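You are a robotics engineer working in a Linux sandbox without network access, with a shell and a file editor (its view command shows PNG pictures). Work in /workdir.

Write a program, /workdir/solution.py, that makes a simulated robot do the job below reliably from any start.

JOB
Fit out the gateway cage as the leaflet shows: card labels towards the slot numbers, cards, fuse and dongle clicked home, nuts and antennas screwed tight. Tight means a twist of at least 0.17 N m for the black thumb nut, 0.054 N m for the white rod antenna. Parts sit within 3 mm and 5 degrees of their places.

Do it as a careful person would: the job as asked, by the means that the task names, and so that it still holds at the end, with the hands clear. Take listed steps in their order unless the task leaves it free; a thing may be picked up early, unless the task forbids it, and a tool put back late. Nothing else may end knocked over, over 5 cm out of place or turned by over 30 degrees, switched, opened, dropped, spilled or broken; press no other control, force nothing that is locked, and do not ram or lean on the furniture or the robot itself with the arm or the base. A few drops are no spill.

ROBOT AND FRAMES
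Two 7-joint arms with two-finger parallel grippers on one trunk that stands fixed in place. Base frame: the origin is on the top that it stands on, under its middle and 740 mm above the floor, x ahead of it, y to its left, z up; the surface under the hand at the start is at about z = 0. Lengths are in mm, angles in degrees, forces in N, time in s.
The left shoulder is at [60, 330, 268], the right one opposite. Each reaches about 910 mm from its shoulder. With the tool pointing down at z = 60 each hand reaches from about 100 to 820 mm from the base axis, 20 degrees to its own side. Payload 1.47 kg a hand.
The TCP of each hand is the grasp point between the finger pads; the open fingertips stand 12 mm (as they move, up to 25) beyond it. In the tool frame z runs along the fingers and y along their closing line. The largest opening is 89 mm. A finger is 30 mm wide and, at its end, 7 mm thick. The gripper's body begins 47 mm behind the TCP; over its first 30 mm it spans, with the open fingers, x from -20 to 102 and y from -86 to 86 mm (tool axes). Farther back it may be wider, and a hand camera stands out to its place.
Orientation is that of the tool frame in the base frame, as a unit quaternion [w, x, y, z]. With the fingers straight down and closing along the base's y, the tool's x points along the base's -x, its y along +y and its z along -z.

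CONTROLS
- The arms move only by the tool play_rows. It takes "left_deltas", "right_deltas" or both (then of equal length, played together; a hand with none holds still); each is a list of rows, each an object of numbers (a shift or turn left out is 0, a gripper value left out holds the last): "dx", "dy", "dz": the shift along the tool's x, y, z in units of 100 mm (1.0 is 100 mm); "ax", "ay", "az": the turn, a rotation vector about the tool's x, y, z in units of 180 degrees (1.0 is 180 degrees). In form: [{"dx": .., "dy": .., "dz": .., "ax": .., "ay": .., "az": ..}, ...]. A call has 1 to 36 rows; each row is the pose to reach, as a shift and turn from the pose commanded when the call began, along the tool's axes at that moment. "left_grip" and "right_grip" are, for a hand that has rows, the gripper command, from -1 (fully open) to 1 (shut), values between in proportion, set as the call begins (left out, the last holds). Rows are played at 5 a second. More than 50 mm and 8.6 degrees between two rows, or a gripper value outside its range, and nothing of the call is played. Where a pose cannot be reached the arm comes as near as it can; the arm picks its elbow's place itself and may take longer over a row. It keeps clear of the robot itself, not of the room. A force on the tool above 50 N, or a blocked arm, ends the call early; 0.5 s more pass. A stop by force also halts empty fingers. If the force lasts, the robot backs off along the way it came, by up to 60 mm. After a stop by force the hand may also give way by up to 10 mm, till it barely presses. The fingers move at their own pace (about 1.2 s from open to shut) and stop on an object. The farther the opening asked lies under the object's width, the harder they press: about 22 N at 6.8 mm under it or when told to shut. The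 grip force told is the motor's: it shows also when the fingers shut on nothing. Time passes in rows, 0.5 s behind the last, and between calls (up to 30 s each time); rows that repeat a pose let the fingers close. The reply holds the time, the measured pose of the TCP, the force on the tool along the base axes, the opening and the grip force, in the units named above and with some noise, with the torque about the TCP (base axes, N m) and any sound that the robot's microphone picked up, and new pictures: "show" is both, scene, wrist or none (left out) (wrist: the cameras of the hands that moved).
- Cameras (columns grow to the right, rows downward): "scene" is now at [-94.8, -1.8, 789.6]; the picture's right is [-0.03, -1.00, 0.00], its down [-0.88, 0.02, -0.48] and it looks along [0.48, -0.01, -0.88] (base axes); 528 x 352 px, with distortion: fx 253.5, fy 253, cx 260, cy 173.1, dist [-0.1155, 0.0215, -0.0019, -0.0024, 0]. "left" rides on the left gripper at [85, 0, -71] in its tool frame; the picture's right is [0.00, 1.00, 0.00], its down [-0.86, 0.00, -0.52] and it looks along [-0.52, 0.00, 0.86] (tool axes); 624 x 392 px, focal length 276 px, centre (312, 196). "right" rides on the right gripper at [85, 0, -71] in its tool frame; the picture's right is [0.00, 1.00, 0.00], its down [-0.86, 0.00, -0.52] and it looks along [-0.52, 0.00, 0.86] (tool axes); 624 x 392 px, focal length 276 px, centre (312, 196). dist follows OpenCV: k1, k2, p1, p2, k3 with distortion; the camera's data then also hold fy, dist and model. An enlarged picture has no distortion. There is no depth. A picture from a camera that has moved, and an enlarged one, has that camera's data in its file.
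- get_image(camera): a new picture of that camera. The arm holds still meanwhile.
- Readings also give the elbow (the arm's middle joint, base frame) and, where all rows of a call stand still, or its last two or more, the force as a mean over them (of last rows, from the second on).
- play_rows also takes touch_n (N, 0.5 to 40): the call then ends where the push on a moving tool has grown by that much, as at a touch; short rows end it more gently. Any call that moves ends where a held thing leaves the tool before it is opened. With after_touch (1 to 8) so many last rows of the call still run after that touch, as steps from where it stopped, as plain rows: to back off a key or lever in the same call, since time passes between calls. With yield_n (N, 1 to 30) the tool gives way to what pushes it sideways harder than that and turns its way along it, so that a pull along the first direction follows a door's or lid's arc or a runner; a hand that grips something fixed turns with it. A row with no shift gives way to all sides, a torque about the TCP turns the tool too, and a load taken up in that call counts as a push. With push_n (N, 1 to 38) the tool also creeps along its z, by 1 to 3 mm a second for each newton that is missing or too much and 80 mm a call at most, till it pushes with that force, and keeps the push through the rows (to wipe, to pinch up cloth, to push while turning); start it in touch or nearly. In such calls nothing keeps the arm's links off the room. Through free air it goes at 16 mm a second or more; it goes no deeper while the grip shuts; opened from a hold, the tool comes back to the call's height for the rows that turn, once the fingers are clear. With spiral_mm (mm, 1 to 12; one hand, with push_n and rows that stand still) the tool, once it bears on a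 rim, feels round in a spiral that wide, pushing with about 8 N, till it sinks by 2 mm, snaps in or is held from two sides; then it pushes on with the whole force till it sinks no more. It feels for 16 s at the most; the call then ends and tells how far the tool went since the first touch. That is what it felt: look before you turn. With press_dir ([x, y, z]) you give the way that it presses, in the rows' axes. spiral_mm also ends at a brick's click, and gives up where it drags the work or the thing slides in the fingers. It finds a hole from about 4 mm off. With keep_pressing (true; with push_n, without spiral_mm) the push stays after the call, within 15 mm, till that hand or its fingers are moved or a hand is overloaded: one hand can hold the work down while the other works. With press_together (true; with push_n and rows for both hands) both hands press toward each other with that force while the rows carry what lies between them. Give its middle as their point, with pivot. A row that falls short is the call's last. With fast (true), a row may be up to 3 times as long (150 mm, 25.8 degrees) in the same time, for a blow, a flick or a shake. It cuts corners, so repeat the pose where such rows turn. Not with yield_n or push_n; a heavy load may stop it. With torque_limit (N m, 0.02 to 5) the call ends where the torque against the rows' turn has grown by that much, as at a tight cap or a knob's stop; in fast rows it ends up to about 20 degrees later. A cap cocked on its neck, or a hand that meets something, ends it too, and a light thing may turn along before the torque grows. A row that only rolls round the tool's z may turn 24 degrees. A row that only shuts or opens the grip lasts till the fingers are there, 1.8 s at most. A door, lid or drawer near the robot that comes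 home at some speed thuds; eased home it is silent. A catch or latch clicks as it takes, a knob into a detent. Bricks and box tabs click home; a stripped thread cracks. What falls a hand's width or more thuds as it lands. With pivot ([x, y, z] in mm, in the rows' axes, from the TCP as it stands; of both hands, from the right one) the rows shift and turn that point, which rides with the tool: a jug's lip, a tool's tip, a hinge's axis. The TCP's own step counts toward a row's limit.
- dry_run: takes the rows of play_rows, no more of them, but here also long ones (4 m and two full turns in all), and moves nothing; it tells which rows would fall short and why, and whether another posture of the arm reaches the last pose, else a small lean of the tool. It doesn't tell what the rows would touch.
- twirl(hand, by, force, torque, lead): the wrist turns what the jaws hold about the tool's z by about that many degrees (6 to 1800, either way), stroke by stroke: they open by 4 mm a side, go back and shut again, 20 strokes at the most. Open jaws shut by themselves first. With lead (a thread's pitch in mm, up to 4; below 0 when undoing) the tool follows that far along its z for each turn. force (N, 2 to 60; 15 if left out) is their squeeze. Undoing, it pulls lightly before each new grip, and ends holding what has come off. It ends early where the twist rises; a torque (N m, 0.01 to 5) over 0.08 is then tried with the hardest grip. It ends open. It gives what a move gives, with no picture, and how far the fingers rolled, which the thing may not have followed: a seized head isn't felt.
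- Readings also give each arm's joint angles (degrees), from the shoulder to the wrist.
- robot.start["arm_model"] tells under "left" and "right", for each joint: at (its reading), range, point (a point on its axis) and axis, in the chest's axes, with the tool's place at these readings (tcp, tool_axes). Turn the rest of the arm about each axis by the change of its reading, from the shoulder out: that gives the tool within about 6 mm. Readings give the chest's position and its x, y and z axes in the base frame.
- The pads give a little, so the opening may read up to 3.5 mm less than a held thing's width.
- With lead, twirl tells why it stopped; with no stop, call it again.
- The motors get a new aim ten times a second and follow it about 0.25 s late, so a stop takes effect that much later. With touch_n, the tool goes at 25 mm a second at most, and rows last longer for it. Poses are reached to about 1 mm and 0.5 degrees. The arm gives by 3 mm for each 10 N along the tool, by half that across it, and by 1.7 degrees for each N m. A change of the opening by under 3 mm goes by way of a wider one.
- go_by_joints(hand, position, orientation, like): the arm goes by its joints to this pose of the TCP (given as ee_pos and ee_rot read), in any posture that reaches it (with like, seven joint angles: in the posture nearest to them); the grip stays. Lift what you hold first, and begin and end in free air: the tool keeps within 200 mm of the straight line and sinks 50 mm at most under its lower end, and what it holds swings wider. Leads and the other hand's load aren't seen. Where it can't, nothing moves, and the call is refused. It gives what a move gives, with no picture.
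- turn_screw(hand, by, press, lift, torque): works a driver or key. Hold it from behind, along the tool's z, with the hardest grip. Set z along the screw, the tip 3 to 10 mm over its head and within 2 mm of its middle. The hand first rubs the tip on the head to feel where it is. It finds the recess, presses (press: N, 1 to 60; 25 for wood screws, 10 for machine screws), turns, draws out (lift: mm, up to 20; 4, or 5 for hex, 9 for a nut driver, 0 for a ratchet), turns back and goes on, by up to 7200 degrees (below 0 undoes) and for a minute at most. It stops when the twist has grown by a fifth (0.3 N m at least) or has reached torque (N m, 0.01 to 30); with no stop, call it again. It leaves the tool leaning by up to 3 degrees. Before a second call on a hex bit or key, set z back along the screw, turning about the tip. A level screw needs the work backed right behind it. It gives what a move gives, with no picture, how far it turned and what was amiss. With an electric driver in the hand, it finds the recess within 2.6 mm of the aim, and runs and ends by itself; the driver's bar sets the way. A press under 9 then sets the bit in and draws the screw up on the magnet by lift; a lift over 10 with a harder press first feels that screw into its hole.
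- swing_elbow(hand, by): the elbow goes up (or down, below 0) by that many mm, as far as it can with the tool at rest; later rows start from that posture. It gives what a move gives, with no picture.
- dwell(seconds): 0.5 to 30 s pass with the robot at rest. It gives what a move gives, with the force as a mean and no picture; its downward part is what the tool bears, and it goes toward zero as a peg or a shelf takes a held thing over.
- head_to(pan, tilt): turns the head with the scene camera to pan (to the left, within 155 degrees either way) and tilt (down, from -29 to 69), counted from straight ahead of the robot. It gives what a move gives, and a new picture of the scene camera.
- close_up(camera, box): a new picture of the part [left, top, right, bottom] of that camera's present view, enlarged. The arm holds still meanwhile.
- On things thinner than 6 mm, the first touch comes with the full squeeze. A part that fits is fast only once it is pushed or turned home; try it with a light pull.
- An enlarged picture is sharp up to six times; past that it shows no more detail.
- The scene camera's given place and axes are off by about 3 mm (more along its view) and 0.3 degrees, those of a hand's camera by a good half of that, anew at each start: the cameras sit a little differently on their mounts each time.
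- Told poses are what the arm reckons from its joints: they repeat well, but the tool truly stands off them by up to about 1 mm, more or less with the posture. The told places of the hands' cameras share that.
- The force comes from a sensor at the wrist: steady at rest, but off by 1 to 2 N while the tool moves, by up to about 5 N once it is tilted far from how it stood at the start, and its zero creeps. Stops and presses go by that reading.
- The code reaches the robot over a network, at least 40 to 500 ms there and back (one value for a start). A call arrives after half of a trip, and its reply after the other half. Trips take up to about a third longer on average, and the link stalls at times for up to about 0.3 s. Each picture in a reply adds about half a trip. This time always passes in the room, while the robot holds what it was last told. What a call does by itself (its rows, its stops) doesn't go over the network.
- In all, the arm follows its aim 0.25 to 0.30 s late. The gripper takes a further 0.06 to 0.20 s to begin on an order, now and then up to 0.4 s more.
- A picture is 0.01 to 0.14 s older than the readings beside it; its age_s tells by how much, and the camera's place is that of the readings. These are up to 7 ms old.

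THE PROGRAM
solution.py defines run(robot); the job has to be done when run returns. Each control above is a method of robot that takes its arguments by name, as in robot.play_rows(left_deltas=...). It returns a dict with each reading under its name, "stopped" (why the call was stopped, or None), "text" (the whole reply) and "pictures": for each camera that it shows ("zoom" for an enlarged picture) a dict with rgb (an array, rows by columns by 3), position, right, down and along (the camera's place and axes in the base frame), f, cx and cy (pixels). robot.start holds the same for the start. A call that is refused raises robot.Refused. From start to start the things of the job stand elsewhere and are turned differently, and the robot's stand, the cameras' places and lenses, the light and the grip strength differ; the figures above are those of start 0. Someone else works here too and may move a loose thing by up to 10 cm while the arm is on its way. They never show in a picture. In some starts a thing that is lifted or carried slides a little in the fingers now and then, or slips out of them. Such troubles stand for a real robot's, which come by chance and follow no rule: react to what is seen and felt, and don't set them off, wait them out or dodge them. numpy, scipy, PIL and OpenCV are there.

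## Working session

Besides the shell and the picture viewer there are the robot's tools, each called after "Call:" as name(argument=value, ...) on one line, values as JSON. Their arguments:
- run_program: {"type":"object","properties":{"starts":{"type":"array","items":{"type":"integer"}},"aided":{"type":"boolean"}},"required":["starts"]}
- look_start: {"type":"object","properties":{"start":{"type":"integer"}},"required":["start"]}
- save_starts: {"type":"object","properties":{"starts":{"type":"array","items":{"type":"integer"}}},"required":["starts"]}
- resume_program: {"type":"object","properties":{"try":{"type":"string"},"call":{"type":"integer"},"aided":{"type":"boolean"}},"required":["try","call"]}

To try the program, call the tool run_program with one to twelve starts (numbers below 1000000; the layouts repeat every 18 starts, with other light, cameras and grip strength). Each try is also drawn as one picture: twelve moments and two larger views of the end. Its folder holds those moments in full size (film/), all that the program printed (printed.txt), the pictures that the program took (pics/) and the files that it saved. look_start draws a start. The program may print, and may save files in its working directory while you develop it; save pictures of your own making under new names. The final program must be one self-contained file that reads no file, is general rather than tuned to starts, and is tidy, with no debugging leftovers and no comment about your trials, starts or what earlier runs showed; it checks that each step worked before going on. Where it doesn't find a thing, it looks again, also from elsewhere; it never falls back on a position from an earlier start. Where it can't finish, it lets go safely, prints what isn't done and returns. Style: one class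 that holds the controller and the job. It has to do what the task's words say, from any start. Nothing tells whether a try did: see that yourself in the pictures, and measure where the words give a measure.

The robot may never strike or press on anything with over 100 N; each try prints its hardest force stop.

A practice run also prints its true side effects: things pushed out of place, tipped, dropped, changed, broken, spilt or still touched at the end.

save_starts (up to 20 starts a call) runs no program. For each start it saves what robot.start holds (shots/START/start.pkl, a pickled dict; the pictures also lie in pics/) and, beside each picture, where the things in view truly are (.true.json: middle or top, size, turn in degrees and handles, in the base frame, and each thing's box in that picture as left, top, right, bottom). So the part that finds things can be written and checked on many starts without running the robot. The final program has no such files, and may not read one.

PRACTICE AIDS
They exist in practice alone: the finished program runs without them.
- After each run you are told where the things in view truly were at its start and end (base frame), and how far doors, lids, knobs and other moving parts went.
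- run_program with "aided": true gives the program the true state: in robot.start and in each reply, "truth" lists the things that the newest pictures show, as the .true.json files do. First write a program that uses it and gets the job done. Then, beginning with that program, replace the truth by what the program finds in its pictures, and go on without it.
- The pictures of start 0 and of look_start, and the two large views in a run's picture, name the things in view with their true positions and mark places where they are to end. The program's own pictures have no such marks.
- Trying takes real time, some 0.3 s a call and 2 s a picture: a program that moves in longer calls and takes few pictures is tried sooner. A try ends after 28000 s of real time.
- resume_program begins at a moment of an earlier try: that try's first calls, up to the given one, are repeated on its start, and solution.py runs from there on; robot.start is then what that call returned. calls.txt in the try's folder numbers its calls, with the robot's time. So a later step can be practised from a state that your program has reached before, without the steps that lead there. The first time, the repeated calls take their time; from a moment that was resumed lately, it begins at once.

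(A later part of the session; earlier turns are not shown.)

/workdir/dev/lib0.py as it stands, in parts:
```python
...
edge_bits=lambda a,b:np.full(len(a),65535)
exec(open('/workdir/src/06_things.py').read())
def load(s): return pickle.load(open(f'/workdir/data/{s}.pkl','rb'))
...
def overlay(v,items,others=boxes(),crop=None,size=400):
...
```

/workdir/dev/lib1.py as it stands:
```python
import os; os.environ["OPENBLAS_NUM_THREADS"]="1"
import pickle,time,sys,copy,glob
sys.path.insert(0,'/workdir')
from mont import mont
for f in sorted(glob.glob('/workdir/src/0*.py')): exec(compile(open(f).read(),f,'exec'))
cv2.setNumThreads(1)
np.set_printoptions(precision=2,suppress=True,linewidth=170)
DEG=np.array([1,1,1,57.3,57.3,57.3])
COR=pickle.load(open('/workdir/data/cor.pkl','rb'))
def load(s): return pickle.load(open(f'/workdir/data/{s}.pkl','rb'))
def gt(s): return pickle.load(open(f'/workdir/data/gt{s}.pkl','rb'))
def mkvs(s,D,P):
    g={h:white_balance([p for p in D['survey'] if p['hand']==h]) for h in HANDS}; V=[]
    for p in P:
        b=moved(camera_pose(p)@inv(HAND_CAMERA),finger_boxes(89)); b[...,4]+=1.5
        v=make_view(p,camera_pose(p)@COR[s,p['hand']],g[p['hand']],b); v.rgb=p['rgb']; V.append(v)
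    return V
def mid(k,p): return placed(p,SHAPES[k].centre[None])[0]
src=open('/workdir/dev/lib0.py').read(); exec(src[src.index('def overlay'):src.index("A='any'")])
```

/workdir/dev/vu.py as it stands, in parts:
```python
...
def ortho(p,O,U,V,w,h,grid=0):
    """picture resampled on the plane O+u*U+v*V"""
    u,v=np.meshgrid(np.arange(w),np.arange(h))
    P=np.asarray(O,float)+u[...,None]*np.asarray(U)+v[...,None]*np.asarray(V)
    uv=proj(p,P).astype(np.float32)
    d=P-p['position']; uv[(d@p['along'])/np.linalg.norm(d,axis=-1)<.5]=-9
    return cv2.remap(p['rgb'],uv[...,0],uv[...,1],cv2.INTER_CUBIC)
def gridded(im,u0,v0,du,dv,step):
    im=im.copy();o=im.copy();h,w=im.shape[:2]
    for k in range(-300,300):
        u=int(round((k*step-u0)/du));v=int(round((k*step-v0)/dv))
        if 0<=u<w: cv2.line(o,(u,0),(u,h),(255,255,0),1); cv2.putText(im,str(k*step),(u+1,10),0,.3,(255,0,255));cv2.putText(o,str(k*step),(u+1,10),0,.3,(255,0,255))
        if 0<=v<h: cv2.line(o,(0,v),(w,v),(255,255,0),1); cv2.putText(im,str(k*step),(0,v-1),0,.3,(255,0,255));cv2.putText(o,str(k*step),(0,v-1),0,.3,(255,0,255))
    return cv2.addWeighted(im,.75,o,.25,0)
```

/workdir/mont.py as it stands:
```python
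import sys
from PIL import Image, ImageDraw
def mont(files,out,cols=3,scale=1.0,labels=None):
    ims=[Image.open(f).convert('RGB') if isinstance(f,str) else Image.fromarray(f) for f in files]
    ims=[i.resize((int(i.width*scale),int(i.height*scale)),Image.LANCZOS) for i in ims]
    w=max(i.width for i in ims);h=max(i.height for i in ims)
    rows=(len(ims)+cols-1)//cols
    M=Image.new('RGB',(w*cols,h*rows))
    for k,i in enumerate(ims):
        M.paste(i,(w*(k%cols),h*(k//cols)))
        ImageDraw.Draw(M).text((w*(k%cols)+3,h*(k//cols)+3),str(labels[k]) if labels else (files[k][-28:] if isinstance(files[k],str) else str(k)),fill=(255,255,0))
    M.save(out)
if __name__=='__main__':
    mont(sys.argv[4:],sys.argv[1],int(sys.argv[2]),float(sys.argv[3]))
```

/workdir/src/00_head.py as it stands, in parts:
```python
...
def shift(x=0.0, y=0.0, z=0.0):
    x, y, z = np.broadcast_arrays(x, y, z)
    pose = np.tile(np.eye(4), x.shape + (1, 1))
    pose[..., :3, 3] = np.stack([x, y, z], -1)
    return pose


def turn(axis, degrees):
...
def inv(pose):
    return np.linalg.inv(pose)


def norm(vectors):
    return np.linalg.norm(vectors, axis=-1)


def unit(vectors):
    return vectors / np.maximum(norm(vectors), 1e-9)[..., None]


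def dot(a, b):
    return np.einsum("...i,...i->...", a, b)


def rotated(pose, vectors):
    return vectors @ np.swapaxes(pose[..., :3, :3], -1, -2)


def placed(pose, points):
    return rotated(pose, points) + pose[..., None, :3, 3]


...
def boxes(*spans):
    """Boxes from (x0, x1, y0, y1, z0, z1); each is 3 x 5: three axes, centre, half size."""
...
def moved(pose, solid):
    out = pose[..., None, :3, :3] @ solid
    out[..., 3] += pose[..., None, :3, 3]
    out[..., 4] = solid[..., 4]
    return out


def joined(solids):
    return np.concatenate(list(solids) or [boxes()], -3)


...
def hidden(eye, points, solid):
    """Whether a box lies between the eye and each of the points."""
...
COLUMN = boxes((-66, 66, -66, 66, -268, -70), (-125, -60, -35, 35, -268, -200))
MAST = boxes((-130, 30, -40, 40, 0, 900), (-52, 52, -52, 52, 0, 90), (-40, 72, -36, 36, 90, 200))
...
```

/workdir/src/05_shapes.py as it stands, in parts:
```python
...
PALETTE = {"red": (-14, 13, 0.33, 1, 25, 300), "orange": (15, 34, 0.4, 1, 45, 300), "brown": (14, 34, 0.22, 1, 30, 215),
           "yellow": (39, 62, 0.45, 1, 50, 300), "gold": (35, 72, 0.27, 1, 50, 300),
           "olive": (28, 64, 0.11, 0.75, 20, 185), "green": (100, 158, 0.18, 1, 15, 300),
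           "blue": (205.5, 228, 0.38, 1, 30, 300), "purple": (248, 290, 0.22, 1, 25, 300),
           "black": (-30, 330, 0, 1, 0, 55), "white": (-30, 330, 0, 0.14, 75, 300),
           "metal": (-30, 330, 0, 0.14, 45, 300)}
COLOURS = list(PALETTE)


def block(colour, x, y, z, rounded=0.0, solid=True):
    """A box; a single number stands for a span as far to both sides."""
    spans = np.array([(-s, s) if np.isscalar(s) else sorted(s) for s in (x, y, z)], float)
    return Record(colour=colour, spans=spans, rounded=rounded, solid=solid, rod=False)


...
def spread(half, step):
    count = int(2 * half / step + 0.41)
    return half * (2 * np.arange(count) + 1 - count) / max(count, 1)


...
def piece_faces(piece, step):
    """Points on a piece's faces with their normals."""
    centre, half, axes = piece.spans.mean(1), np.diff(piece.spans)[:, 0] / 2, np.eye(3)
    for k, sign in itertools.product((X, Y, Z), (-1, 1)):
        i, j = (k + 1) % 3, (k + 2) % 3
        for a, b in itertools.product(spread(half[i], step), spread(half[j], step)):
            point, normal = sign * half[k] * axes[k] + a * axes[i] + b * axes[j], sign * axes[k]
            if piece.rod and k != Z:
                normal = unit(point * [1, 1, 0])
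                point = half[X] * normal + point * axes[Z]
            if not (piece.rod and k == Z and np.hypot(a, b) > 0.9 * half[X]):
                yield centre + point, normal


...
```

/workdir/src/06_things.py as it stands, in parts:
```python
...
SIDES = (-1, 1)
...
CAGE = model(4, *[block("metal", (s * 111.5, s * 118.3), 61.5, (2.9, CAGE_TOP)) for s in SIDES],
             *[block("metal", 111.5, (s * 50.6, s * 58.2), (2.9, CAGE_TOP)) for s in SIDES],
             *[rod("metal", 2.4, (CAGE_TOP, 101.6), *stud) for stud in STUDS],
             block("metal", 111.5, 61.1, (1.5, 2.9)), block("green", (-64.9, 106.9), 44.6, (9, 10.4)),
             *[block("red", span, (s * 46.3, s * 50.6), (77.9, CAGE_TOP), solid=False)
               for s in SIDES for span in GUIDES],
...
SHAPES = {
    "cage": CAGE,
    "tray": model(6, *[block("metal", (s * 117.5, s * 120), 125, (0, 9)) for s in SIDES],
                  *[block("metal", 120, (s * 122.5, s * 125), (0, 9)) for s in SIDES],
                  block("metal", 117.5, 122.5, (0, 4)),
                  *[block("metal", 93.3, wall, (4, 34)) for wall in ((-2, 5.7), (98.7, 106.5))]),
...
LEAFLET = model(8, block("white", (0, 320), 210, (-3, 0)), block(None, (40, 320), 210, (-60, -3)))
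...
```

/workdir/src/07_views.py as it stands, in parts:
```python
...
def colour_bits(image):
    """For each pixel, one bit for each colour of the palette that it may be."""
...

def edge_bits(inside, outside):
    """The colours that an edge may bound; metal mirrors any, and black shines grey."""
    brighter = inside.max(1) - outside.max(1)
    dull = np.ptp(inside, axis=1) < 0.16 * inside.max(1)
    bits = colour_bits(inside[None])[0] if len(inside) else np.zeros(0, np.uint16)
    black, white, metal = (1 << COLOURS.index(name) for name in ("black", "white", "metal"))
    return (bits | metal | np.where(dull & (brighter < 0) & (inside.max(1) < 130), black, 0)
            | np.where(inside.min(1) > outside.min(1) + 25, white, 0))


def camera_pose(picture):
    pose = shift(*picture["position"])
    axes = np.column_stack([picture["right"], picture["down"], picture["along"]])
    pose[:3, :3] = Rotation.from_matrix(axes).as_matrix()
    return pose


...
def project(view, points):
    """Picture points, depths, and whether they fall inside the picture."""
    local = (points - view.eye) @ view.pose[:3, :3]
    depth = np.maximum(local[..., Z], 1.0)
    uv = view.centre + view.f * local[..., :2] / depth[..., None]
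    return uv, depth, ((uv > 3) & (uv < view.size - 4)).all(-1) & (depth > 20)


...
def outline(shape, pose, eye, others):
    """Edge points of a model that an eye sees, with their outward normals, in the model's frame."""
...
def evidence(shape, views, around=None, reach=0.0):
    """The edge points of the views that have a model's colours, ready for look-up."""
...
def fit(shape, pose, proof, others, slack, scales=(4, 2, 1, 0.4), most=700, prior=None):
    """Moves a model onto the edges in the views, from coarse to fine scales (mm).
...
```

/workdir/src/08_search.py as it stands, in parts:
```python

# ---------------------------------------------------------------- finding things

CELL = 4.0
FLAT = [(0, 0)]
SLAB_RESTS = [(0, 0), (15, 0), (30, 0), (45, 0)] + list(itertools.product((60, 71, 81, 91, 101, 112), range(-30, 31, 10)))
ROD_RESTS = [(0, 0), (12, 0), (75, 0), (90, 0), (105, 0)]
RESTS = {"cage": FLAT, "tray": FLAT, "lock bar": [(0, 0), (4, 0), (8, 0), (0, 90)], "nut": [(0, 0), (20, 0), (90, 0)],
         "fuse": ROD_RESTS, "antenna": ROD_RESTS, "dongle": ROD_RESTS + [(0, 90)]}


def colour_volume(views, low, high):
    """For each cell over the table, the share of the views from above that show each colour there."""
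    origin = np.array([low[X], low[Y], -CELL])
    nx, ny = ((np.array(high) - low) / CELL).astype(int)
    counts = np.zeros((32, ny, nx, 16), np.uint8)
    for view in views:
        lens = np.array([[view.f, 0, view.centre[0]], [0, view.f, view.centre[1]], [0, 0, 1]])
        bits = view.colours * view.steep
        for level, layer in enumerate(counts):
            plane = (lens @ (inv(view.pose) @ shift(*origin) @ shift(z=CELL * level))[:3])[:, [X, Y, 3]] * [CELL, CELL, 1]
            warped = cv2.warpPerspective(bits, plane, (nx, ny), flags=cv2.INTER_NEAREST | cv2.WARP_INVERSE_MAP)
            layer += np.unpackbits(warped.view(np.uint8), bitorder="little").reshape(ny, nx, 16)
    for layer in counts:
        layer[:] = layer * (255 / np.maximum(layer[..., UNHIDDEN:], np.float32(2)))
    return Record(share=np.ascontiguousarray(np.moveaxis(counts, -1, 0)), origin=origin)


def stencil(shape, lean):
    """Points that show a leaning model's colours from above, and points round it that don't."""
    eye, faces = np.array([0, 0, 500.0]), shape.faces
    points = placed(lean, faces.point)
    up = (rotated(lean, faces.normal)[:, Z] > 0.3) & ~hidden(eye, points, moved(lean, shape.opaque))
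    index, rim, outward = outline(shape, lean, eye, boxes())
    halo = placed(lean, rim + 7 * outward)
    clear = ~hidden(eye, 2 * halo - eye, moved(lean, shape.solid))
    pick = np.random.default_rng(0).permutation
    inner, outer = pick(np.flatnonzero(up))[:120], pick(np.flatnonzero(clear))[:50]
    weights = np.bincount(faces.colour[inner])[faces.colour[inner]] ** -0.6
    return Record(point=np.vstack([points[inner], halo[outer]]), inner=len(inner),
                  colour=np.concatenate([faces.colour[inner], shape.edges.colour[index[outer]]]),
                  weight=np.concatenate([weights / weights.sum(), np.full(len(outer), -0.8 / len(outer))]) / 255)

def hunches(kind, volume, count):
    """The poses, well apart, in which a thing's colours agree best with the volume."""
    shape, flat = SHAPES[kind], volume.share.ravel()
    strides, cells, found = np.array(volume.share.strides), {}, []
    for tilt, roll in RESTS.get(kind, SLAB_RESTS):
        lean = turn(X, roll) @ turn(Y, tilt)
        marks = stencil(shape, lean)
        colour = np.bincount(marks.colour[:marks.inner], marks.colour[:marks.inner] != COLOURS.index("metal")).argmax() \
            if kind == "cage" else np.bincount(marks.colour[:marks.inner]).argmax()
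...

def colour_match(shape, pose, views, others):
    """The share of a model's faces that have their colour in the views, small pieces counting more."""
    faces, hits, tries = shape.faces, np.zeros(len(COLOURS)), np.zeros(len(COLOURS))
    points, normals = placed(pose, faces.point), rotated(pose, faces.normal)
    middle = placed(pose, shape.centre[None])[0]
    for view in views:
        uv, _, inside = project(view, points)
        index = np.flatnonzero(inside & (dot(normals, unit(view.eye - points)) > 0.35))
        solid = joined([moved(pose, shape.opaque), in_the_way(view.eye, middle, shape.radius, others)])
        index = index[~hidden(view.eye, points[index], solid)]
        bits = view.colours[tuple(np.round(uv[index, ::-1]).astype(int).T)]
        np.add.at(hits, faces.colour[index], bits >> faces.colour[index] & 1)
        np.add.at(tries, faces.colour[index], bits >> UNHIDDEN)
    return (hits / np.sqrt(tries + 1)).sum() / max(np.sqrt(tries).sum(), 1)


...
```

View /workdir/v/a.png

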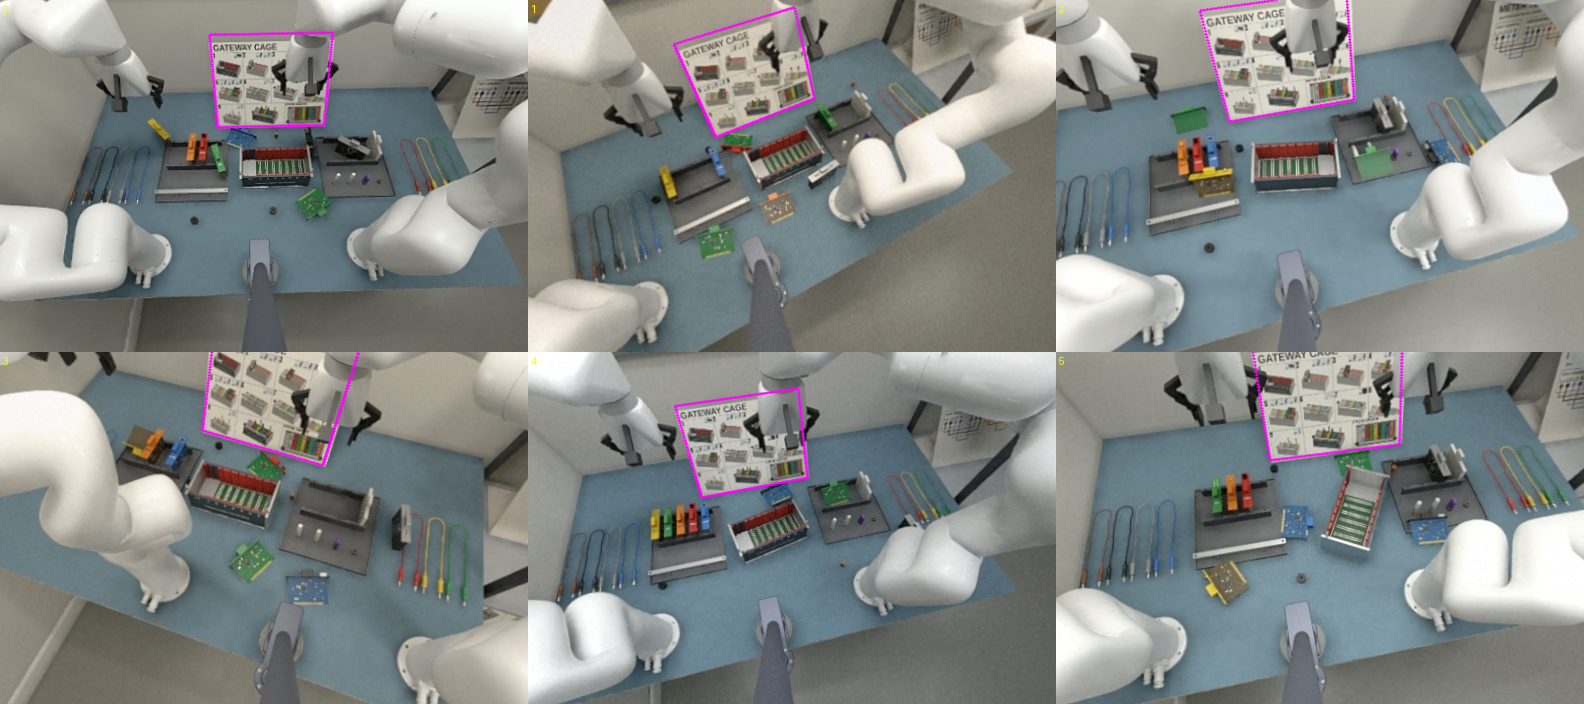

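```bash
cd /workdir && python - <<'E'
import re
def sub(f,a,b):
    s=open(f).read(); assert a in s,a; open(f,'w').write(s.replace(a,b))
sub('src/05_shapes.py','''"white": (-30, 330, 0, 0.14, 75, 300),
           "metal": (-30, 330, 0, 0.14, 45, 300)}''','''"white": (-30, 330, 0, 0.14, 168, 400),
           "metal": (-30, 330, 0, 0.14, 145, 400), "grey": (-30, 330, 0, 0.14, 40, 175)}''')
sub('src/05_shapes.py','COLOURS = list(PALETTE)\n','COLOURS = list(PALETTE)\nBLACK, WHITE, METAL, GREY = (COLOURS.index(name) for name in ("black", "white", "metal", "grey"))\n')
s=open('src/06_things.py').read(); a=s.index('    "tray"');b=s.index('    "fan"')
s=s[:a]+s[a:b].replace('"metal"','"grey"')+s[b:].replace('320','308'); open('src/06_things.py','w').write(s)
s=open('src/07_views.py').read(); a=s.index('def edge_bits');b=s.index('def camera_pose')
s=s[:a]+'''def edge_bits(inside, outside):
    """The colours that an edge may bound: metal mirrors any, black shines grey and white is shaded."""
    value = inside.max(1)
    dull = np.ptp(inside, axis=1) < 0.16 * value
    return (colour_bits(np.vstack([inside, np.zeros((1, 3), np.float32)])[None])[0, :-1] | 1 << METAL | 1 << GREY
            | (dull & (value < np.minimum(outside.max(1), 130))) << BLACK
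            | (dull & (value > 70) | (inside.min(1) > outside.min(1) + 25)) << WHITE)


'''+s[b:]; open('src/07_views.py','w').write(s)
s=open('src/08_search.py').read(); a=s.index('def hunches');b=s.index('def colour_match')
s=s[:a]+'''def hunches(kind, volume, others, count):
    """The poses, well apart and not under other things, in which a thing's colours suit the volume best."""
    shape, flat = SHAPES[kind], volume.share.ravel()
    strides, cells, found = np.array(volume.share.strides), {}, []
    for tilt, roll in RESTS.get(kind, SLAB_RESTS):
        lean = turn(X, roll) @ turn(Y, tilt)
        marks = stencil(shape, lean)
        colour = np.bincount(marks.colour[:marks.inner]).argmax()
        like = marks.point[:marks.inner][marks.colour[:marks.inner] == colour]
        anchor = like[np.argmin(norm(like - like.mean(0)))]
        if colour not in cells:
            places = np.argwhere(volume.share[colour] > 70)[:, ::-1]
            cells[colour] = places[volume.origin[Z] + CELL * places[:, Z] > skyline(volume, others)[places[:, Y], places[:, X]]]
        lowest = volume.origin[Z] + CELL * cells[colour][:, Z] - anchor[Z] + placed(lean, shape.edges.point)[:, Z].min()
        places = cells[colour][(lowest > -4) & (lowest < (3 if RESTS.get(kind) is FLAT else 16))]
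        starts, quick = places @ strides[:0:-1], np.r_[:min(marks.inner, 12), -8:0]
        reach = norm(marks.point[:marks.inner, :2] - marks.point[:marks.inner, :2].mean(0)).max()
        for yaw in np.linspace(0, 360, int(reach) * bool(len(places)), endpoint=False):
            offsets = np.round(rotated(turn(Z, yaw), marks.point - anchor) / CELL).astype(int) @ strides[:0:-1]
            offsets += strides[0] * marks.colour
            rough = sum(flat.take(starts + offsets[k], mode="clip") * np.int16(np.sign(marks.weight[k])) for k in quick)
            best = np.argpartition(-rough, min(200, len(rough) - 1))[:200]
            scores = flat.take(starts[best, None] + offsets, mode="clip") @ marks.weight
            for _ in range(4):
                k = scores.argmax()
                found.append((scores[k], places[best[k]], yaw, anchor, lean))
                scores[abs(places[best] - places[best[k]]).max(1) < 4] = 0
    found.sort(key=lambda hunch: -hunch[0])
    corners, chosen = shape.centre + 0.7 * shape.radius * np.vstack([np.eye(3), -np.eye(3)]), []
    for score, place, yaw, anchor, lean in found[:600]:
        pose = shift(*volume.origin + CELL * place) @ turn(Z, yaw) @ shift(*-anchor) @ lean
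        here = placed(pose, corners[2::3] if kind in ROUND else corners)
        fresh = all(max(norm(here[:, None] - there).min(1).max(), norm(here[-1] - there[-1])) > 7 for _, there in chosen)
        nearby = sum(norm(here.mean(0) - there.mean(0)) < 0.6 * shape.radius for _, there in chosen)
        if score > 0.08 and fresh and nearby < count / 3 and len(chosen) < count:
            chosen.append((pose, here))
    return [pose for pose, _ in chosen]


def skyline(volume, solid):
    """How high the boxes stand over each column of a volume."""
    heights = np.full(volume.share.shape[2:], -9.0)
    signs = np.array(list(itertools.product(SIDES, repeat=3)))
    outlines = [box[:, 3] + (signs * box[:, 4]) @ box[:, :3].T for box in solid]
    for points in sorted(outlines, key=lambda points: points[:, Z].max()):
        hull = cv2.convexHull(np.round((points - volume.origin)[:, :2] / CELL).astype(np.int32))
        cv2.fillConvexPoly(heights, hull, points[:, Z].max())
    return heights


def candidates(kind, volume, views, others, count=15):
    """Fitted poses that a thing may have, the likeliest first."""
    shape, results = SHAPES[kind], []
    for pose in hunches(kind, volume, others, count):
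        middle = placed(pose, shape.centre[None])[0]
        near = sorted((view for view in views if project(view, middle)[2]), key=lambda view: norm(view.eye - middle))[:7]
        slack = (8, 8, 1, 0.3, 0.3, 8) if RESTS.get(kind) is FLAT else (8, 8, 8, 10, 10, 10)
        result = fit(shape, pose, evidence(shape, near, middle, shape.radius + 10), others, slack, (4, 2, 1, 0.7), 300)
        results.append(Record(pose=result.pose, merit=result.score * colour_match(shape, result.pose, near, others)
                              * result.total / (result.total + 40)))
    return sorted(results, key=lambda result: -result.merit)


'''+s[b:]
s=s.replace("        index = np.flatnonzero(inside & (dot(normals, unit(view.eye - points)) > 0.35))","        index = np.flatnonzero(inside & lit & (dot(normals, unit(view.eye - points)) > 0.35))").replace("    middle = placed(pose, shape.centre[None])[0]\n    for view in views:","    middle = placed(pose, shape.centre[None])[0]\n    lit = normals[:, Z] > np.where(np.isin(faces.colour, (WHITE, METAL)), 0.5, -0.1)\n    for view in views:")
s=s.replace('FLAT = [(0, 0)]\n','ROUND = ("nut", "fuse", "antenna")\nFLAT = [(0, 0)]\n')
open('src/08_search.py','w').write(s)
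E
cd dev; cat > t11.py <<'E'
from lib1 import *
RM=pickle.load(open('/workdir/data/room.pkl','rb'))
ORDER=['cage','tray','tray','red card','yellow card','orange card','green card','green card','fan','blue card','black card','lock bar','filter','dongle','fuse','antenna','antenna','nut','nut']
for s in map(int,sys.argv[1:]):
    D=load(s);t0=time.time();V=mkvs(s,D,D['survey']);lo,hi,L=RM[s]
    vol=colour_volume(V,lo,hi);G=gt(s);out=[]
    others=joined([moved(L,LEAFLET.solid),MAST]+[moved(shift(60,y,268),COLUMN) for y in (330,-330)])
    for k in ORDER:
        R=candidates(k,vol,V,others); mine=[g for g in G if g[0]==k]
        if not R: out.append(k+' NONE'); continue
        good=lambda r:any(norm(mid(k,r.pose)-mid(k,g[1]))<5 and (g[2]<.4 or r.pose[:3,2]@g[1][:3,2]>.97) for g in mine)
        T=max([r.merit for r in R if good(r)],default=0); F=max([r.merit for r in R if not good(r)],default=0)
        e=''
        if mine and not good(R[0]):
            g=min(mine,key=lambda g:norm(mid(k,R[0].pose)-mid(k,g[1]))); e='!%s z%.1f'%((mid(k,R[0].pose)-mid(k,g[1])).astype(int),R[0].pose[2,2])
        out.append('%s %d/%d%s'%(k[:3],100*T,100*F,e) if mine else 'T%d'%(100*F))
        others=joined([others,moved(R[0].pose,SHAPES[k].solid)])
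    print(s,' '.join(out),'t%.0f'%(time.time()-t0),flush=True)
E
(python t11.py 0 1 2 3 4 5 6 7 8 & python t11.py 9 10 11 12 13 14 15 16 17; wait) | sort -n
```

```text
0 cag 35/2 T43 T24 red 40/17 yel 33/19 ora 34/8 gre 59/10 gre 63/10 fan 71/16 blu 39/6 bla 43/13 loc 0/61![ 282 -364  -16] z1.0 fil 61/31 don 74/23 fus 58/30 ant 38/20 ant 38/20 nut 60/33 nut 59/32 t40
1 cag 0/2![-160 -138   -3] z1.0 T51 T27 red 40/23 yel 50/3 ora 29/22 gre 62/7 gre 67/7 fan 60/27 blu 22/14 bla 31/21 loc 0/51![ 0 -9  0] z-0.3 fil 65/24 don 64/26 fus 0/19![-92 781   4] z0.9 ant 0/19![-21 499 -14] z-0.1 ant 26/18 nut 54/32 nut 32/32 t46
2 cag 0/1![ -92 -290   -1] z1.0 T53 T29 red 35/16 yel 54/26 ora 50/25 gre 68/9 gre 62/48 fan 73/26 blu 28/21 bla 25/8 loc 66/76![ 283 -323  -16] z1.0 fil 66/28 don 66/21 fus 66/22 ant 35/19 ant 0/19![258 383 -27] z-0.0 nut 61/32 nut 57/32 t38
3 cag 0/2![205  79  -2] z1.0 T39 T32 red 45/18 yel 53/9 ora 43/31 gre 50/14 gre 53/17 fan 61/15 blu 31/16 bla 27/9 loc 0/54![-2 -5 -3] z-0.2 fil 56/28 don 50/19 fus 52/21 ant 0/24![  0 -50   1] z1.0 ant 0/20![-21 448 -14] z-0.0 nut 0/30![-54 316 -11] z0.0 nut 0/29![-52 316  -9] z0.0 t38
4 cag 34/1 T49 T29 red 50/16 yel 60/26 ora 47/26 gre 53/0 gre 55/0 fan 65/21 blu 31/18 bla 29/27 loc 0/53![ 286 -231  -14] z1.0 fil 63/25 don 63/11 fus 62/23 ant 0/21![-22 529 -14] z-0.0 ant 0/23![-21 467 -14] z-0.0 nut 0/47![ 382 -970    1] z-0.4 nut 0/44![-152 -977   -5] z0.3 t40
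5 cag 31/2 T41 T35 red 48/17 yel 51/0 ora 39/16 gre 51/6 gre 49/5 fan 59/26 blu 38/18 bla 23/8 loc 0/56![ 1  7 -1] z0.3 fil 71/25 don 57/13 fus 57/21 ant 0/29![-18 391 -19] z0.1 ant 0/18![262 371 -14] z0.3 nut 0/51![ 341 -899   10] z-0.4 nut 0/49![ 351 -897   12] z0.4 t50
6 cag 0/2![-128  265   -1] z1.0 T42 T35 red 42/6 yel 0/33![ 0  1 -6] z1.0 ora 48/22 gre 60/48 gre 60/16 fan 66/12 blu 24/15 bla 38/11 loc 60/81![1 2 1] z0.3 fil 72/44 don 69/8 fus 65/21 ant 44/18 ant 39/18 nut 52/29 nut 48/29 t41
7 cag 0/4![67 65 -2] z1.0 T54 T30 red 47/18 yel 53/0 ora 34/32 gre 60/27 gre 57/27 fan 70/13 blu 24/22 bla 24/8 loc 61/76![ 283 -270  -13] z1.0 fil 62/21 don 70/24 fus 64/20 ant 39/19 ant 37/19 nut 59/43 nut 55/43 t41
8 cag 0/4![ -28 -173   -2] z1.0 T50 T24 red 28/26 yel 58/22 ora 32/7 gre 66/0 gre 65/11 fan 0/26![ 44 984   9] z0.9 blu 31/18 bla 31/17 loc 0/76![ 290 -268  -14] z1.0 fil 69/24 don 60/23 fus 45/32 ant 0/24![  44 -158   31] z1.0 ant 0/24![ 132 -158   30] z1.0 nut 72/39 nut 70/39 t42
9 cag 31/19 T54 T20 red 53/20 yel 58/29 ora 57/0 gre 50/7 gre 53/6 fan 69/27 blu 42/0 bla 24/13 loc 75/75 fil 71/25 don 63/17 fus 64/24 ant 38/23 ant 33/23 nut 60/46 nut 57/46 t45
10 cag 0/4![ 80 398  -1] z1.0 T43 T36 red 36/18 yel 43/24 ora 52/25 gre 48/26 gre 50/20 fan 53/12 blu 39/0 bla 0/17![ -4 -35  -3] z1.0 loc 0/53![0 2 0] z-0.3 fil 51/24 don 58/22 fus 58/21 ant 0/28![  0 -50   0] z1.0 ant 30/18 nut 53/33 nut 51/31 t43
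11 cag 28/14 T44 T35 red 48/23 yel 62/0 ora 40/29 gre 57/5 gre 55/0 fan 60/10 blu 55/19 bla 27/13 loc 0/47![0 8 0] z-0.3 fil 56/31 don 61/22 fus 59/27 ant 36/16 ant 36/16 nut 53/28 nut 43/25 t40
12 cag 0/2![ 33 466  -3] z1.0 T44 T40 red 47/20 yel 47/16 ora 40/21 gre 69/6 gre 63/0 fan 62/17 blu 40/11 bla 0/10![-39 548 -10] z1.0 loc 0/54![ 282 -282  -14] z1.0 fil 60/21 don 60/22 fus 58/21 ant 0/33![ -1 -51   0] z1.0 ant 0/36![ -1 -51   1] z1.0 nut 61/36 nut 63/35 t36
13 cag 0/1![-218  188   -2] z1.0 T53 T16 red 40/18 yel 55/0 ora 55/10 gre 60/12 gre 59/12 fan 69/18 blu 27/10 bla 23/14 loc 0/75![ 291 -370  -15] z1.0 fil 61/31 don 63/19 fus 49/16 ant 39/16 ant 38/16 nut 56/49 nut 51/49 t43
14 cag 0/3![ 125 -301   -3] z1.0 T48 T22 red 32/14 yel 33/25 ora 32/8 gre 33/39![  4   1 -12] z0.3 gre 33/36![  4   1 -10] z0.4 fan 54/17 blu 34/17 bla 31/8 loc 0/81![ 281 -203  -14] z1.0 fil 50/27 don 54/24 fus 51/19 ant 29/21 ant 39/21 nut 49/48 nut 0/48![  471 -1073    10] z-0.4 t44
15 cag 31/3 T57 T32 red 53/20 yel 75/0 ora 45/15 gre 59/25 gre 64/25 fan 70/10 blu 51/16 bla 30/15 loc 0/60![ 287 -341  -13] z1.0 fil 70/26 don 67/31 fus 67/19 ant 43/19 ant 41/19 nut 69/44 nut 62/44 t46
16 cag 18/1 T40 T17 red 37/33 yel 52/9 ora 37/24 gre 36/7 gre 36/5 fan 43/26 blu 32/30 bla 18/13 loc 55/58![-2  0 -3] z-0.2 fil 35/19 don 42/15 fus 40/25 ant 0/24![-21 574 -13] z-0.0 ant 0/27![-21 515 -12] z-0.0 nut 31/37![ 175 -869  -14] z-0.4 nut 31/51![ 172 -866   -8] z-0.4 t38
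17 cag 28/3 T48 T34 red 40/20 yel 23/42![  2   1 -11] z0.2 ora 43/19 gre 54/0 gre 53/0 fan 67/47 blu 0/35![ 0 -5  1] z0.2 bla 55/13 loc 0/66![ 295 -315  -14] z1.0 fil 71/20 don 68/21 fus 58/19 ant 39/13 ant 49/21 nut 0/35![ 1 -1  6] z1.0 nut 0/27![ 96 414  34] z-0.4 t36
```

```bash
cd /workdir/dev; cat > t13.py <<'E'
from lib1 import *
ims=[];L=[]
for s,k,j in [(3,'nut',0),(3,'nut',1),(4,'nut',0),(5,'nut',1),(17,'nut',0),(4,'antenna',0),(12,'antenna',0),(16,'antenna',0),(12,'black card',0),(8,'fan',0),(1,'fuse',0),(10,'black card',0)]:
    D=load(s);c=mid(k,[g for g in gt(s) if g[0]==k][j][1]); V=mkvs(s,D,sorted(D['survey'],key=lambda p:norm(p['position']-c))[:4:2])
    for v in V: ims.append(overlay(v,[],crop=(c,SHAPES[k].radius+25),size=180));L.append('%d %s'%(s,c.astype(int)))
mont(ims,'/workdir/v/a.png',8,1,L)
E
python t13.py
```

```text
(no output)
```

View /workdir/v/a.png

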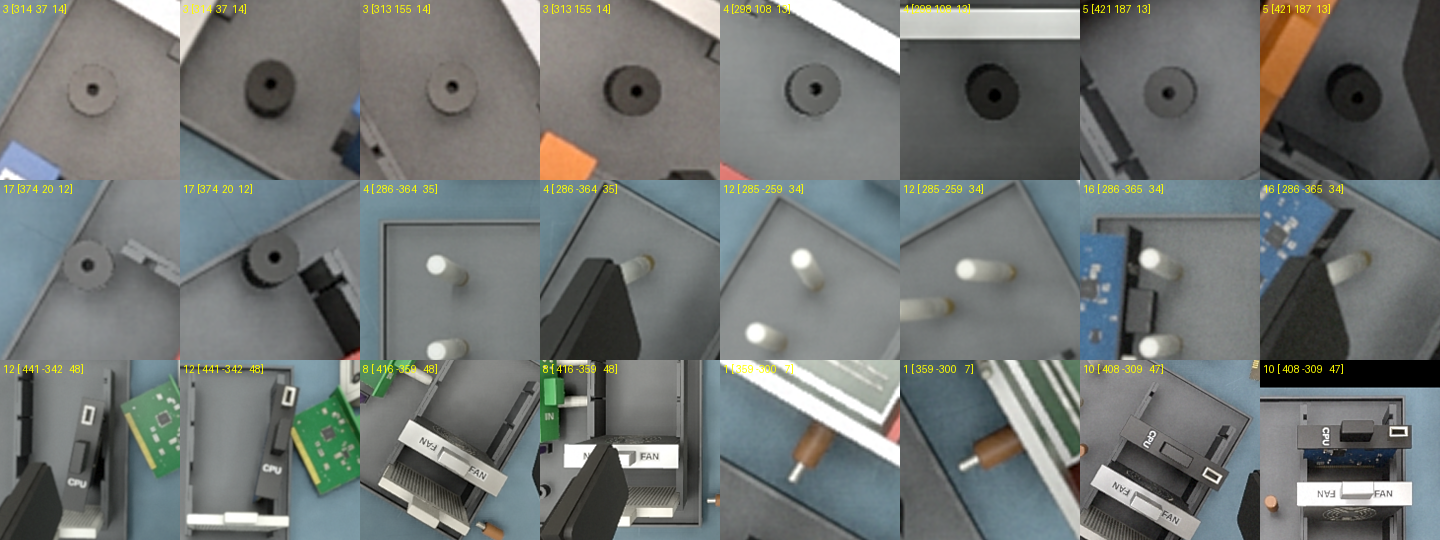

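```bash
cd /workdir && python - <<'E'
s=open('src/08_search.py').read()
tail=s[s.index('def colour_match'):]
sky=s[s.index('def skyline'):s.index('def candidates')]
open('src/08_search.py','w').write('''

# ---------------------------------------------------------------- finding things

CELL = 4.0
HEADINGS = 8
ROUND = ("nut", "fuse", "antenna")
LEVEL = ("cage", "tray")
LEANING = [(15, 0), (30, 0), (45, 0)] + list(itertools.product((60, 71, 81, 91, 101, 112), range(-30, 31, 10)))


def rests(kind):
    """The tilts and rolls in which a thing rests on a flat surface, and those in which it may be propped."""
    if kind in LEVEL:
        return [(0, 0)], []
    if kind == "lock bar":
        return [(0, 0)], [(4, 0), (8, 0), (14, 0), (20, 0)]
    if kind == "nut":
        return [(0, 0)], [(20, 0), (90, 0)]
    if kind in ("fuse", "antenna", "dongle"):
        return [(0, 0), (90, 0)], [(12, 0), (75, 0), (105, 0), (0, 90)]
    return [(0, 0), (81 if "card" in kind else 90, 0)], LEANING


def look_volume(views, low, high):
    """For each cell over the table, the share of the views that show there each colour, and edges of each heading."""
    origin = np.array([low[X], low[Y], -CELL])
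    nx, ny = ((np.array(high) - low) / CELL).astype(int)
    counts = np.zeros((32, ny, nx, 16 + HEADINGS), np.uint8)
    for view in views:
        lens = np.array([[view.f, 0, view.centre[0]], [0, view.f, view.centre[1]], [0, 0, 1]])
        bits, edges = view.colours * view.steep, view.edges[:len(view.edges) // 2]
        edges = edges[bits[edges[:, 1].astype(int), edges[:, 0].astype(int)] > 0]
        rays = rotated(view.pose, np.column_stack([(edges[:, :2] - view.centre) / view.f, np.ones(len(edges))]))
        across = unit(np.cross(rays, edges[:, 3:1:-1] * [1, -1] @ view.pose[:3, :2].T)[:, :2])
        heading = np.floor(np.arctan2(across[:, Y], across[:, X]) * HEADINGS / np.pi).astype(int)
        channels = 16 + np.array([[heading], [heading + 1]]) % HEADINGS
        for level, layer in enumerate(counts):
            plane = (lens @ (inv(view.pose) @ shift(*origin) @ shift(z=CELL * level))[:3])[:, [X, Y, 3]] * [CELL, CELL, 1]
            warped = cv2.warpPerspective(bits, plane, (nx, ny), flags=cv2.INTER_NEAREST | cv2.WARP_INVERSE_MAP)
            layer[..., :16] += np.unpackbits(warped.view(np.uint8), bitorder="little").reshape(ny, nx, 16)
            places = (view.eye - origin + rays * (origin[Z] + CELL * level - view.eye[Z]) / rays[:, Z:])[:, :2]
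            cells = np.clip(np.round([(places + side * across) / CELL for side in SIDES]), 0, [nx - 1, ny - 1]).astype(int)
            layer[cells[..., Y], cells[..., X], channels] += 1
    for layer in counts:
        layer[:] = np.minimum(layer / np.maximum(layer[..., UNHIDDEN, None], np.float32(2)), 1) * 255
        layer[[0, -1]] = layer[:, [0, -1]] = 0
    return Record(share=np.ascontiguousarray(np.moveaxis(counts, -1, 0)), origin=origin)


def stencil(shape, lean):
    """What a leaning model shows from above: colours within, none of them around it, and level edges."""
    eye, faces, pick = np.array([0, 0, 500.0]), shape.faces, np.random.default_rng(0).permutation
    points = placed(lean, faces.point)
    up = (rotated(lean, faces.normal)[:, Z] > 0.3) & ~hidden(eye, points, moved(lean, shape.opaque))
    index, rim, outward = outline(shape, lean, eye, boxes())
    rim, outward, along = placed(lean, rim), rotated(lean, outward), rotated(lean, shape.edges.along[index])
    clear = ~hidden(eye, 2 * (rim + 7 * outward) - eye, moved(lean, shape.solid))
    inner, outer, lines = (pick(np.flatnonzero(mask))[:most] for mask, most in
                           ((up, 90), (clear, 40), (abs(along[:, Z]) < 0.6, 80)))
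    weights = np.bincount(faces.colour[inner])[faces.colour[inner]] ** -0.6
    colour = COLOURS.index("red") if shape is CAGE else np.bincount(faces.colour[up]).argmax()
    like = points[up & (faces.colour == colour)]
    anchor = like[np.argmin(norm(like - like.mean(0)))]
    return Record(point=np.vstack([points[inner], (rim + 7 * outward)[outer], rim[lines]]) - anchor,
                  colour=np.concatenate([faces.colour[inner], shape.edges.colour[index[outer]]]),
                  heading=np.degrees(np.arctan2(along[lines, X], -along[lines, Y])), anchor=anchor, key=colour,
                  weight=np.concatenate([0.6 * weights / weights.sum(), np.full(len(outer), -0.5 / len(outer)),
                                         np.full(len(lines), 1 / len(lines))]) / 255)


def hunches(kind, leans, volume, heights, count):
    """The poses, well apart and not under other things, in which a leaning thing suits the volume best."""
    shape, flat = SHAPES[kind], volume.share.ravel()
    strides, cells, found = np.array(volume.share.strides), {}, []
    for tilt, roll in leans:
        lean = turn(X, roll) @ turn(Y, tilt)
        marks = stencil(shape, lean)
        if marks.key not in cells:
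            places = np.argwhere(volume.share[marks.key] > 60)[:, ::-1]
            cells[marks.key] = places[volume.origin[Z] + CELL * places[:, Z] > heights[places[:, Y], places[:, X]]]
        lowest = volume.origin[Z] + CELL * cells[marks.key][:, Z] - marks.anchor[Z] + foot(shape, lean)
        places = cells[marks.key][(lowest > -4) & (lowest < (3 if kind in LEVEL else 16))]
        starts, order = places @ strides[:0:-1], np.random.default_rng(0).permutation(len(marks.point))
        for yaw in np.linspace(0, 360, int(0.8 * norm(marks.point[:, :2]).max()) * bool(len(places)), endpoint=False):
            channels = np.append(marks.colour, 16 + np.round((marks.heading + yaw) * HEADINGS / 180) % HEADINGS)
            offsets = np.column_stack([np.round(rotated(turn(Z, yaw), marks.point) / CELL), channels]).astype(int) @ strides[::-1]
            best, scores = np.arange(len(starts)), 0
            for batch, keep in zip(np.split(order, [10, 40]), (1500, 150, 150)):
                scores = scores + marks.weight[batch] @ flat.take(offsets[batch, None] + starts[best], mode="clip")
                kept = np.argpartition(-scores, min(keep, len(scores) - 1))[:keep]
                best, scores = best[kept], scores[kept]
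            for _ in range(5):
                k = scores.argmax()
                found.append((scores[k], places[best[k]], yaw, marks.anchor, lean))
                scores[abs(places[best] - places[best[k]]).max(1) < 4] = 0
    found.sort(key=lambda hunch: -hunch[0])
    corners, chosen = shape.centre + 0.7 * shape.radius * np.vstack([np.eye(3), -np.eye(3)]), []
    for score, place, yaw, anchor, lean in found[:400]:
        pose = shift(*volume.origin + CELL * place) @ turn(Z, yaw) @ shift(*-anchor) @ lean
        here = placed(pose, corners[2::3] if kind in ROUND else corners)
        fresh = all(max(norm(here[:, None] - there).min(1).max(), norm(here[-1] - there[-1])) > 6 for _, there in chosen)
        nearby = sum(norm(here.mean(0) - there.mean(0)) < 0.6 * shape.radius for _, there in chosen)
        if score > 0.3 and fresh and nearby < count / 3 and len(chosen) < count:
            chosen.append((pose, here))
    return [pose for pose, _ in chosen]


'''+sky+'''def foot(shape, pose):
    return placed(pose, shape.edges.point)[:, Z].min()


def candidates(kind, volume, views, others):
    """Fitted poses that a thing may have, the likeliest first."""
    shape, results, heights = SHAPES[kind], [], skyline(volume, others)
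    stable, propped = rests(kind)
    slack = (8, 8, 1, 0.3, 0.3, 8) if kind in LEVEL else (8, 8, 8, 10, 10, 10)
    for leans, count in [([lean], 6) for lean in stable] + [(propped, 9)]:
        for pose in hunches(kind, leans, volume, heights, count):
            middle = placed(pose, shape.centre[None])[0]
            near = sorted((view for view in views if project(view, middle)[2]), key=lambda view: norm(view.eye - middle))[:7]
            result = fit(shape, pose, evidence(shape, near, middle, shape.radius + 10), others, slack, (3, 1.5, 0.7), 300)
            tilt, lowest = np.degrees(np.arccos(np.clip(result.pose[Z, Z], -1, 1))), foot(shape, result.pose)
            likely = 0.3 if lowest < -4 else 1 if min(abs(tilt - rest) for rest, _ in stable) < 5 else 0.8
            results.append(Record(pose=result.pose, merit=likely * result.score * result.total / (result.total + 40)
                                  * np.sqrt(colour_match(shape, result.pose, near, others))))
    return sorted(results, key=lambda result: -result.merit)


'''+tail)
def sub(f,a,b):
    s=open(f).read(); assert a in s,a; open(f,'w').write(s.replace(a,b))
sub('src/05_shapes.py','spread(half[i], step), spread(half[j], step))','*[spread(h, min(step, max(2 * h, 3))) for h in half[[i, j]]])')
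sub('src/06_things.py','block("white", (0, 308), 210, (-3, 0)), block(None, (40, 308), 210, (-60, -3))','block("white", (0, 308), 210, (-3, 0)), block(None, (60, 308), 210, (-40, -3))')
sub('dev/t11.py','colour_volume(V,lo,hi)','look_volume(V,lo+15,hi-15)')
sub('dev/t11.py','moved(L,LEAFLET.solid),','moved(L,LEAFLET.solid)+[0,0,0,0,10],')
E
cd dev;(python t11.py 0 1 2 3 4 5 6 7 8 & python t11.py 9 10 11 12 13 14 15 16 17; wait) | sort -n
```

```text
0 cag 51/6 T57 T32 red 41/20 yel 38/21 ora 39/33 gre 50/24 gre 50/24 fan 75/39 blu 37/10 bla 42/18 loc 0/60![ 0 -1  0] z1.0 fil 68/31 don 74/10 fus 63/22 ant 50/28 ant 46/28 nut 63/27 nut 56/32 t45
1 cag 57/41 T51 T47 red 40/25 yel 53/25 ora 47/21 gre 55/21 gre 56/21 fan 68/27 blu 37/7 bla 39/8 loc 66/55 fil 69/40 don 64/14 fus 45/20 ant 40/27 ant 35/27 nut 60/30 nut 60/30 t40
2 cag 51/5 T59 T44 red 36/25 yel 59/22 ora 54/36 gre 55/10 gre 60/10 fan 73/26 blu 41/17 bla 31/9 loc 62/20 fil 70/38 don 64/12 fus 68/23 ant 43/26 ant 52/26 nut 64/37 nut 57/37 t44
3 cag 45/5 T46 T38 red 37/22 yel 53/9 ora 51/25 gre 51/22 gre 52/22 fan 60/34 blu 45/17 bla 27/16 loc 67/46 fil 55/39 don 49/12 fus 50/21 ant 25/28![  0 -50   1] z1.0 ant 25/44![  0 -50   0] z1.0 nut 62/36 nut 59/36 t42
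4 cag 57/6 T50 T46 red 56/19 yel 52/16 ora 53/26 gre 56/13 gre 54/12 fan 68/22 blu 33/20 bla 28/15 loc 71/48 fil 68/30 don 50/13 fus 66/22 ant 35/28 ant 33/28 nut 65/32 nut 64/32 t39
5 cag 47/8 T53 T48 red 58/24 yel 55/13 ora 51/20 gre 50/11 gre 53/11 fan 63/26 blu 42/17 bla 23/20 loc 71/53 fil 72/37 don 58/14 fus 60/19 ant 33/35![-18 392 -16] z-0.0 ant 33/34![  2 -49   1] z1.0 nut 60/13 nut 61/13 t51
6 cag 56/6 T53 T49 red 48/19 yel 0/50![ 0  0 -6] z1.0 ora 61/5 gre 57/20 gre 58/25 fan 72/32 blu 33/16 bla 43/17 loc 0/55![-1  1  1] z1.0 fil 78/24 don 68/11 fus 69/22 ant 48/27 ant 54/27 nut 58/39 nut 56/39 t40
7 cag 58/5 T53 T39 red 44/22 yel 44/16 ora 33/30 gre 58/23 gre 54/23 fan 71/21 blu 33/27 bla 31/13 loc 66/43 fil 67/34 don 69/16 fus 67/18 ant 47/26 ant 45/26 nut 60/29 nut 58/29 t36
8 cag 52/10 T51 T34 red 42/33 yel 48/31 ora 42/3 gre 61/8 gre 73/8 fan 66/28 blu 42/20 bla 30/18 loc 0/49![-1  0  0] z1.0 fil 68/26 don 64/18 fus 53/41 ant 0/27![  42 -159   30] z1.0 ant 0/35![  42 -159   30] z1.0 nut 72/34 nut 70/34 t38
9 cag 52/6 T60 T46 red 60/27 yel 61/36 ora 61/3 gre 53/9 gre 52/9 fan 72/27 blu 47/26 bla 32/10 loc 60/55 fil 76/29 don 63/11 fus 67/20 ant 47/34 ant 46/34 nut 66/39 nut 66/39 t45
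10 cag 45/6 T50 T45 red 33/21 yel 36/30 ora 63/5 gre 46/17 gre 49/18 fan 57/36 blu 43/8 bla 34/23 loc 56/51 fil 61/31 don 54/14 fus 57/24 ant 40/35 ant 48/35 nut 55/15 nut 52/15 t38
11 cag 42/5 T50 T24 red 43/25 yel 60/8 ora 54/30 gre 58/8 gre 58/8 fan 66/28 blu 49/20 bla 27/9 loc 51/39 fil 59/41 don 60/15 fus 63/15 ant 45/25 ant 45/25 nut 56/10 nut 51/10 t50
12 cag 42/4 T49 T47 red 51/29 yel 39/24 ora 45/24 gre 65/9 gre 60/12 fan 70/25 blu 49/8 bla 39/23 loc 56/52 fil 59/34 don 62/12 fus 61/22 ant 38/40![ -1 -51   0] z1.0 ant 38/48![ -1 -51   1] z1.0 nut 62/18 nut 62/18 t38
13 cag 47/5 T59 T35 red 46/24 yel 46/7 ora 50/8 gre 57/18 gre 58/18 fan 72/24 blu 38/23 bla 30/18 loc 69/43 fil 66/32 don 62/8 fus 61/17 ant 50/25 ant 50/25 nut 59/42 nut 53/42 t40
14 cag 51/8 T46 T29 red 42/24 yel 42/25 ora 40/3 gre 40/29 gre 45/29 fan 56/29 blu 41/17 bla 30/16 loc 0/59![0 0 0] z1.0 fil 61/28 don 61/10 fus 55/25 ant 35/27 ant 33/27 nut 53/33 nut 51/33 t45
15 cag 55/11 T57 T51 red 61/28 yel 76/14 ora 55/19 gre 62/26 gre 59/26 fan 73/32 blu 55/20 bla 38/17 loc 60/50 fil 75/35 don 68/15 fus 69/22 ant 49/28 ant 49/28 nut 77/43 nut 78/43 t39
16 cag 32/4 T43 T36 red 45/20 yel 42/5 ora 43/27 gre 43/17 gre 39/27 fan 45/18 blu 26/30![ 5  0 -1] z-0.0 bla 20/21![178 531  32] z1.0 loc 57/60![ 0 -5  0] z1.0 fil 41/25 don 44/9 fus 44/19 ant 0/28![ -4 -48   4] z1.0 ant 0/32![ -3 -48   4] z1.0 nut 36/37![ 4  1 -1] z1.0 nut 36/38![5 1 0] z1.0 t35
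17 cag 44/6 T53 T36 red 43/23 yel 0/20![ -91 -442    2] z0.2 ora 54/7 gre 57/38 gre 62/38 fan 72/33 blu 0/39![ 0 -4  2] z0.2 bla 57/7 loc 0/43![ 0 -3  5] z1.0 fil 75/33 don 66/14 fus 63/20 ant 44/23 ant 43/23 nut 43/40 nut 0/40![ 1 -2  6] z1.0 t39
```

```bash
cd /workdir
cd dev && cat > t7.py <<'E'
from lib0 import *
base=[block(A,11.5,55.9,(0,2.4)),block(A,6.2,15,(-1,20),rounded=2),block(A,.8,50,(-68.2,0)),block(A,(.85,.9),35.7,(-67.7,-62),solid=False)]
CC=pickle.load(open('/tmp/cards.pkl','rb'))
from vu import ortho,gridded
ims=[]
for k in('gre','blu','red','bla'):
  n=0
  for (s,t),c in CC:
    if t['name'][:3]==k and t['tilt']<5 and n<1+(k=='gre'):
        n+=1
        for v in c[1][:2]:
            p=dict(position=v.eye,right=v.pose[:3,0],down=v.pose[:3,1],along=v.pose[:3,2],f=v.f,cx=v.centre[0],cy=v.centre[1],rgb=v.rgb)
            ims.append(gridded(ortho(p,placed(c[0],np.array([[-13,-60,2.6]]))[0],c[0][:3,1]/6,c[0][:3,0]/6,720,156),-60,-13,1/6,1/6,10))
mont(ims,'/workdir/v/a.png',2,1)
E
python t7.py
```

```text
Traceback (most recent call last):
  File "/workdir/dev/t7.py", line 1, in <module>
    from lib0 import *
  File "/workdir/dev/lib0.py", line 11, in <module>
    exec(open('/workdir/src/06_things.py').read())
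    ~~~~^^^^^^^^^^^^^^^^^^^^^^^^^^^^^^^^^^^^^^^^^^
  File "<string>", line 30, in <module>
  File "<string>", line 67, in model
ValueError: 'grey' is not in list
```

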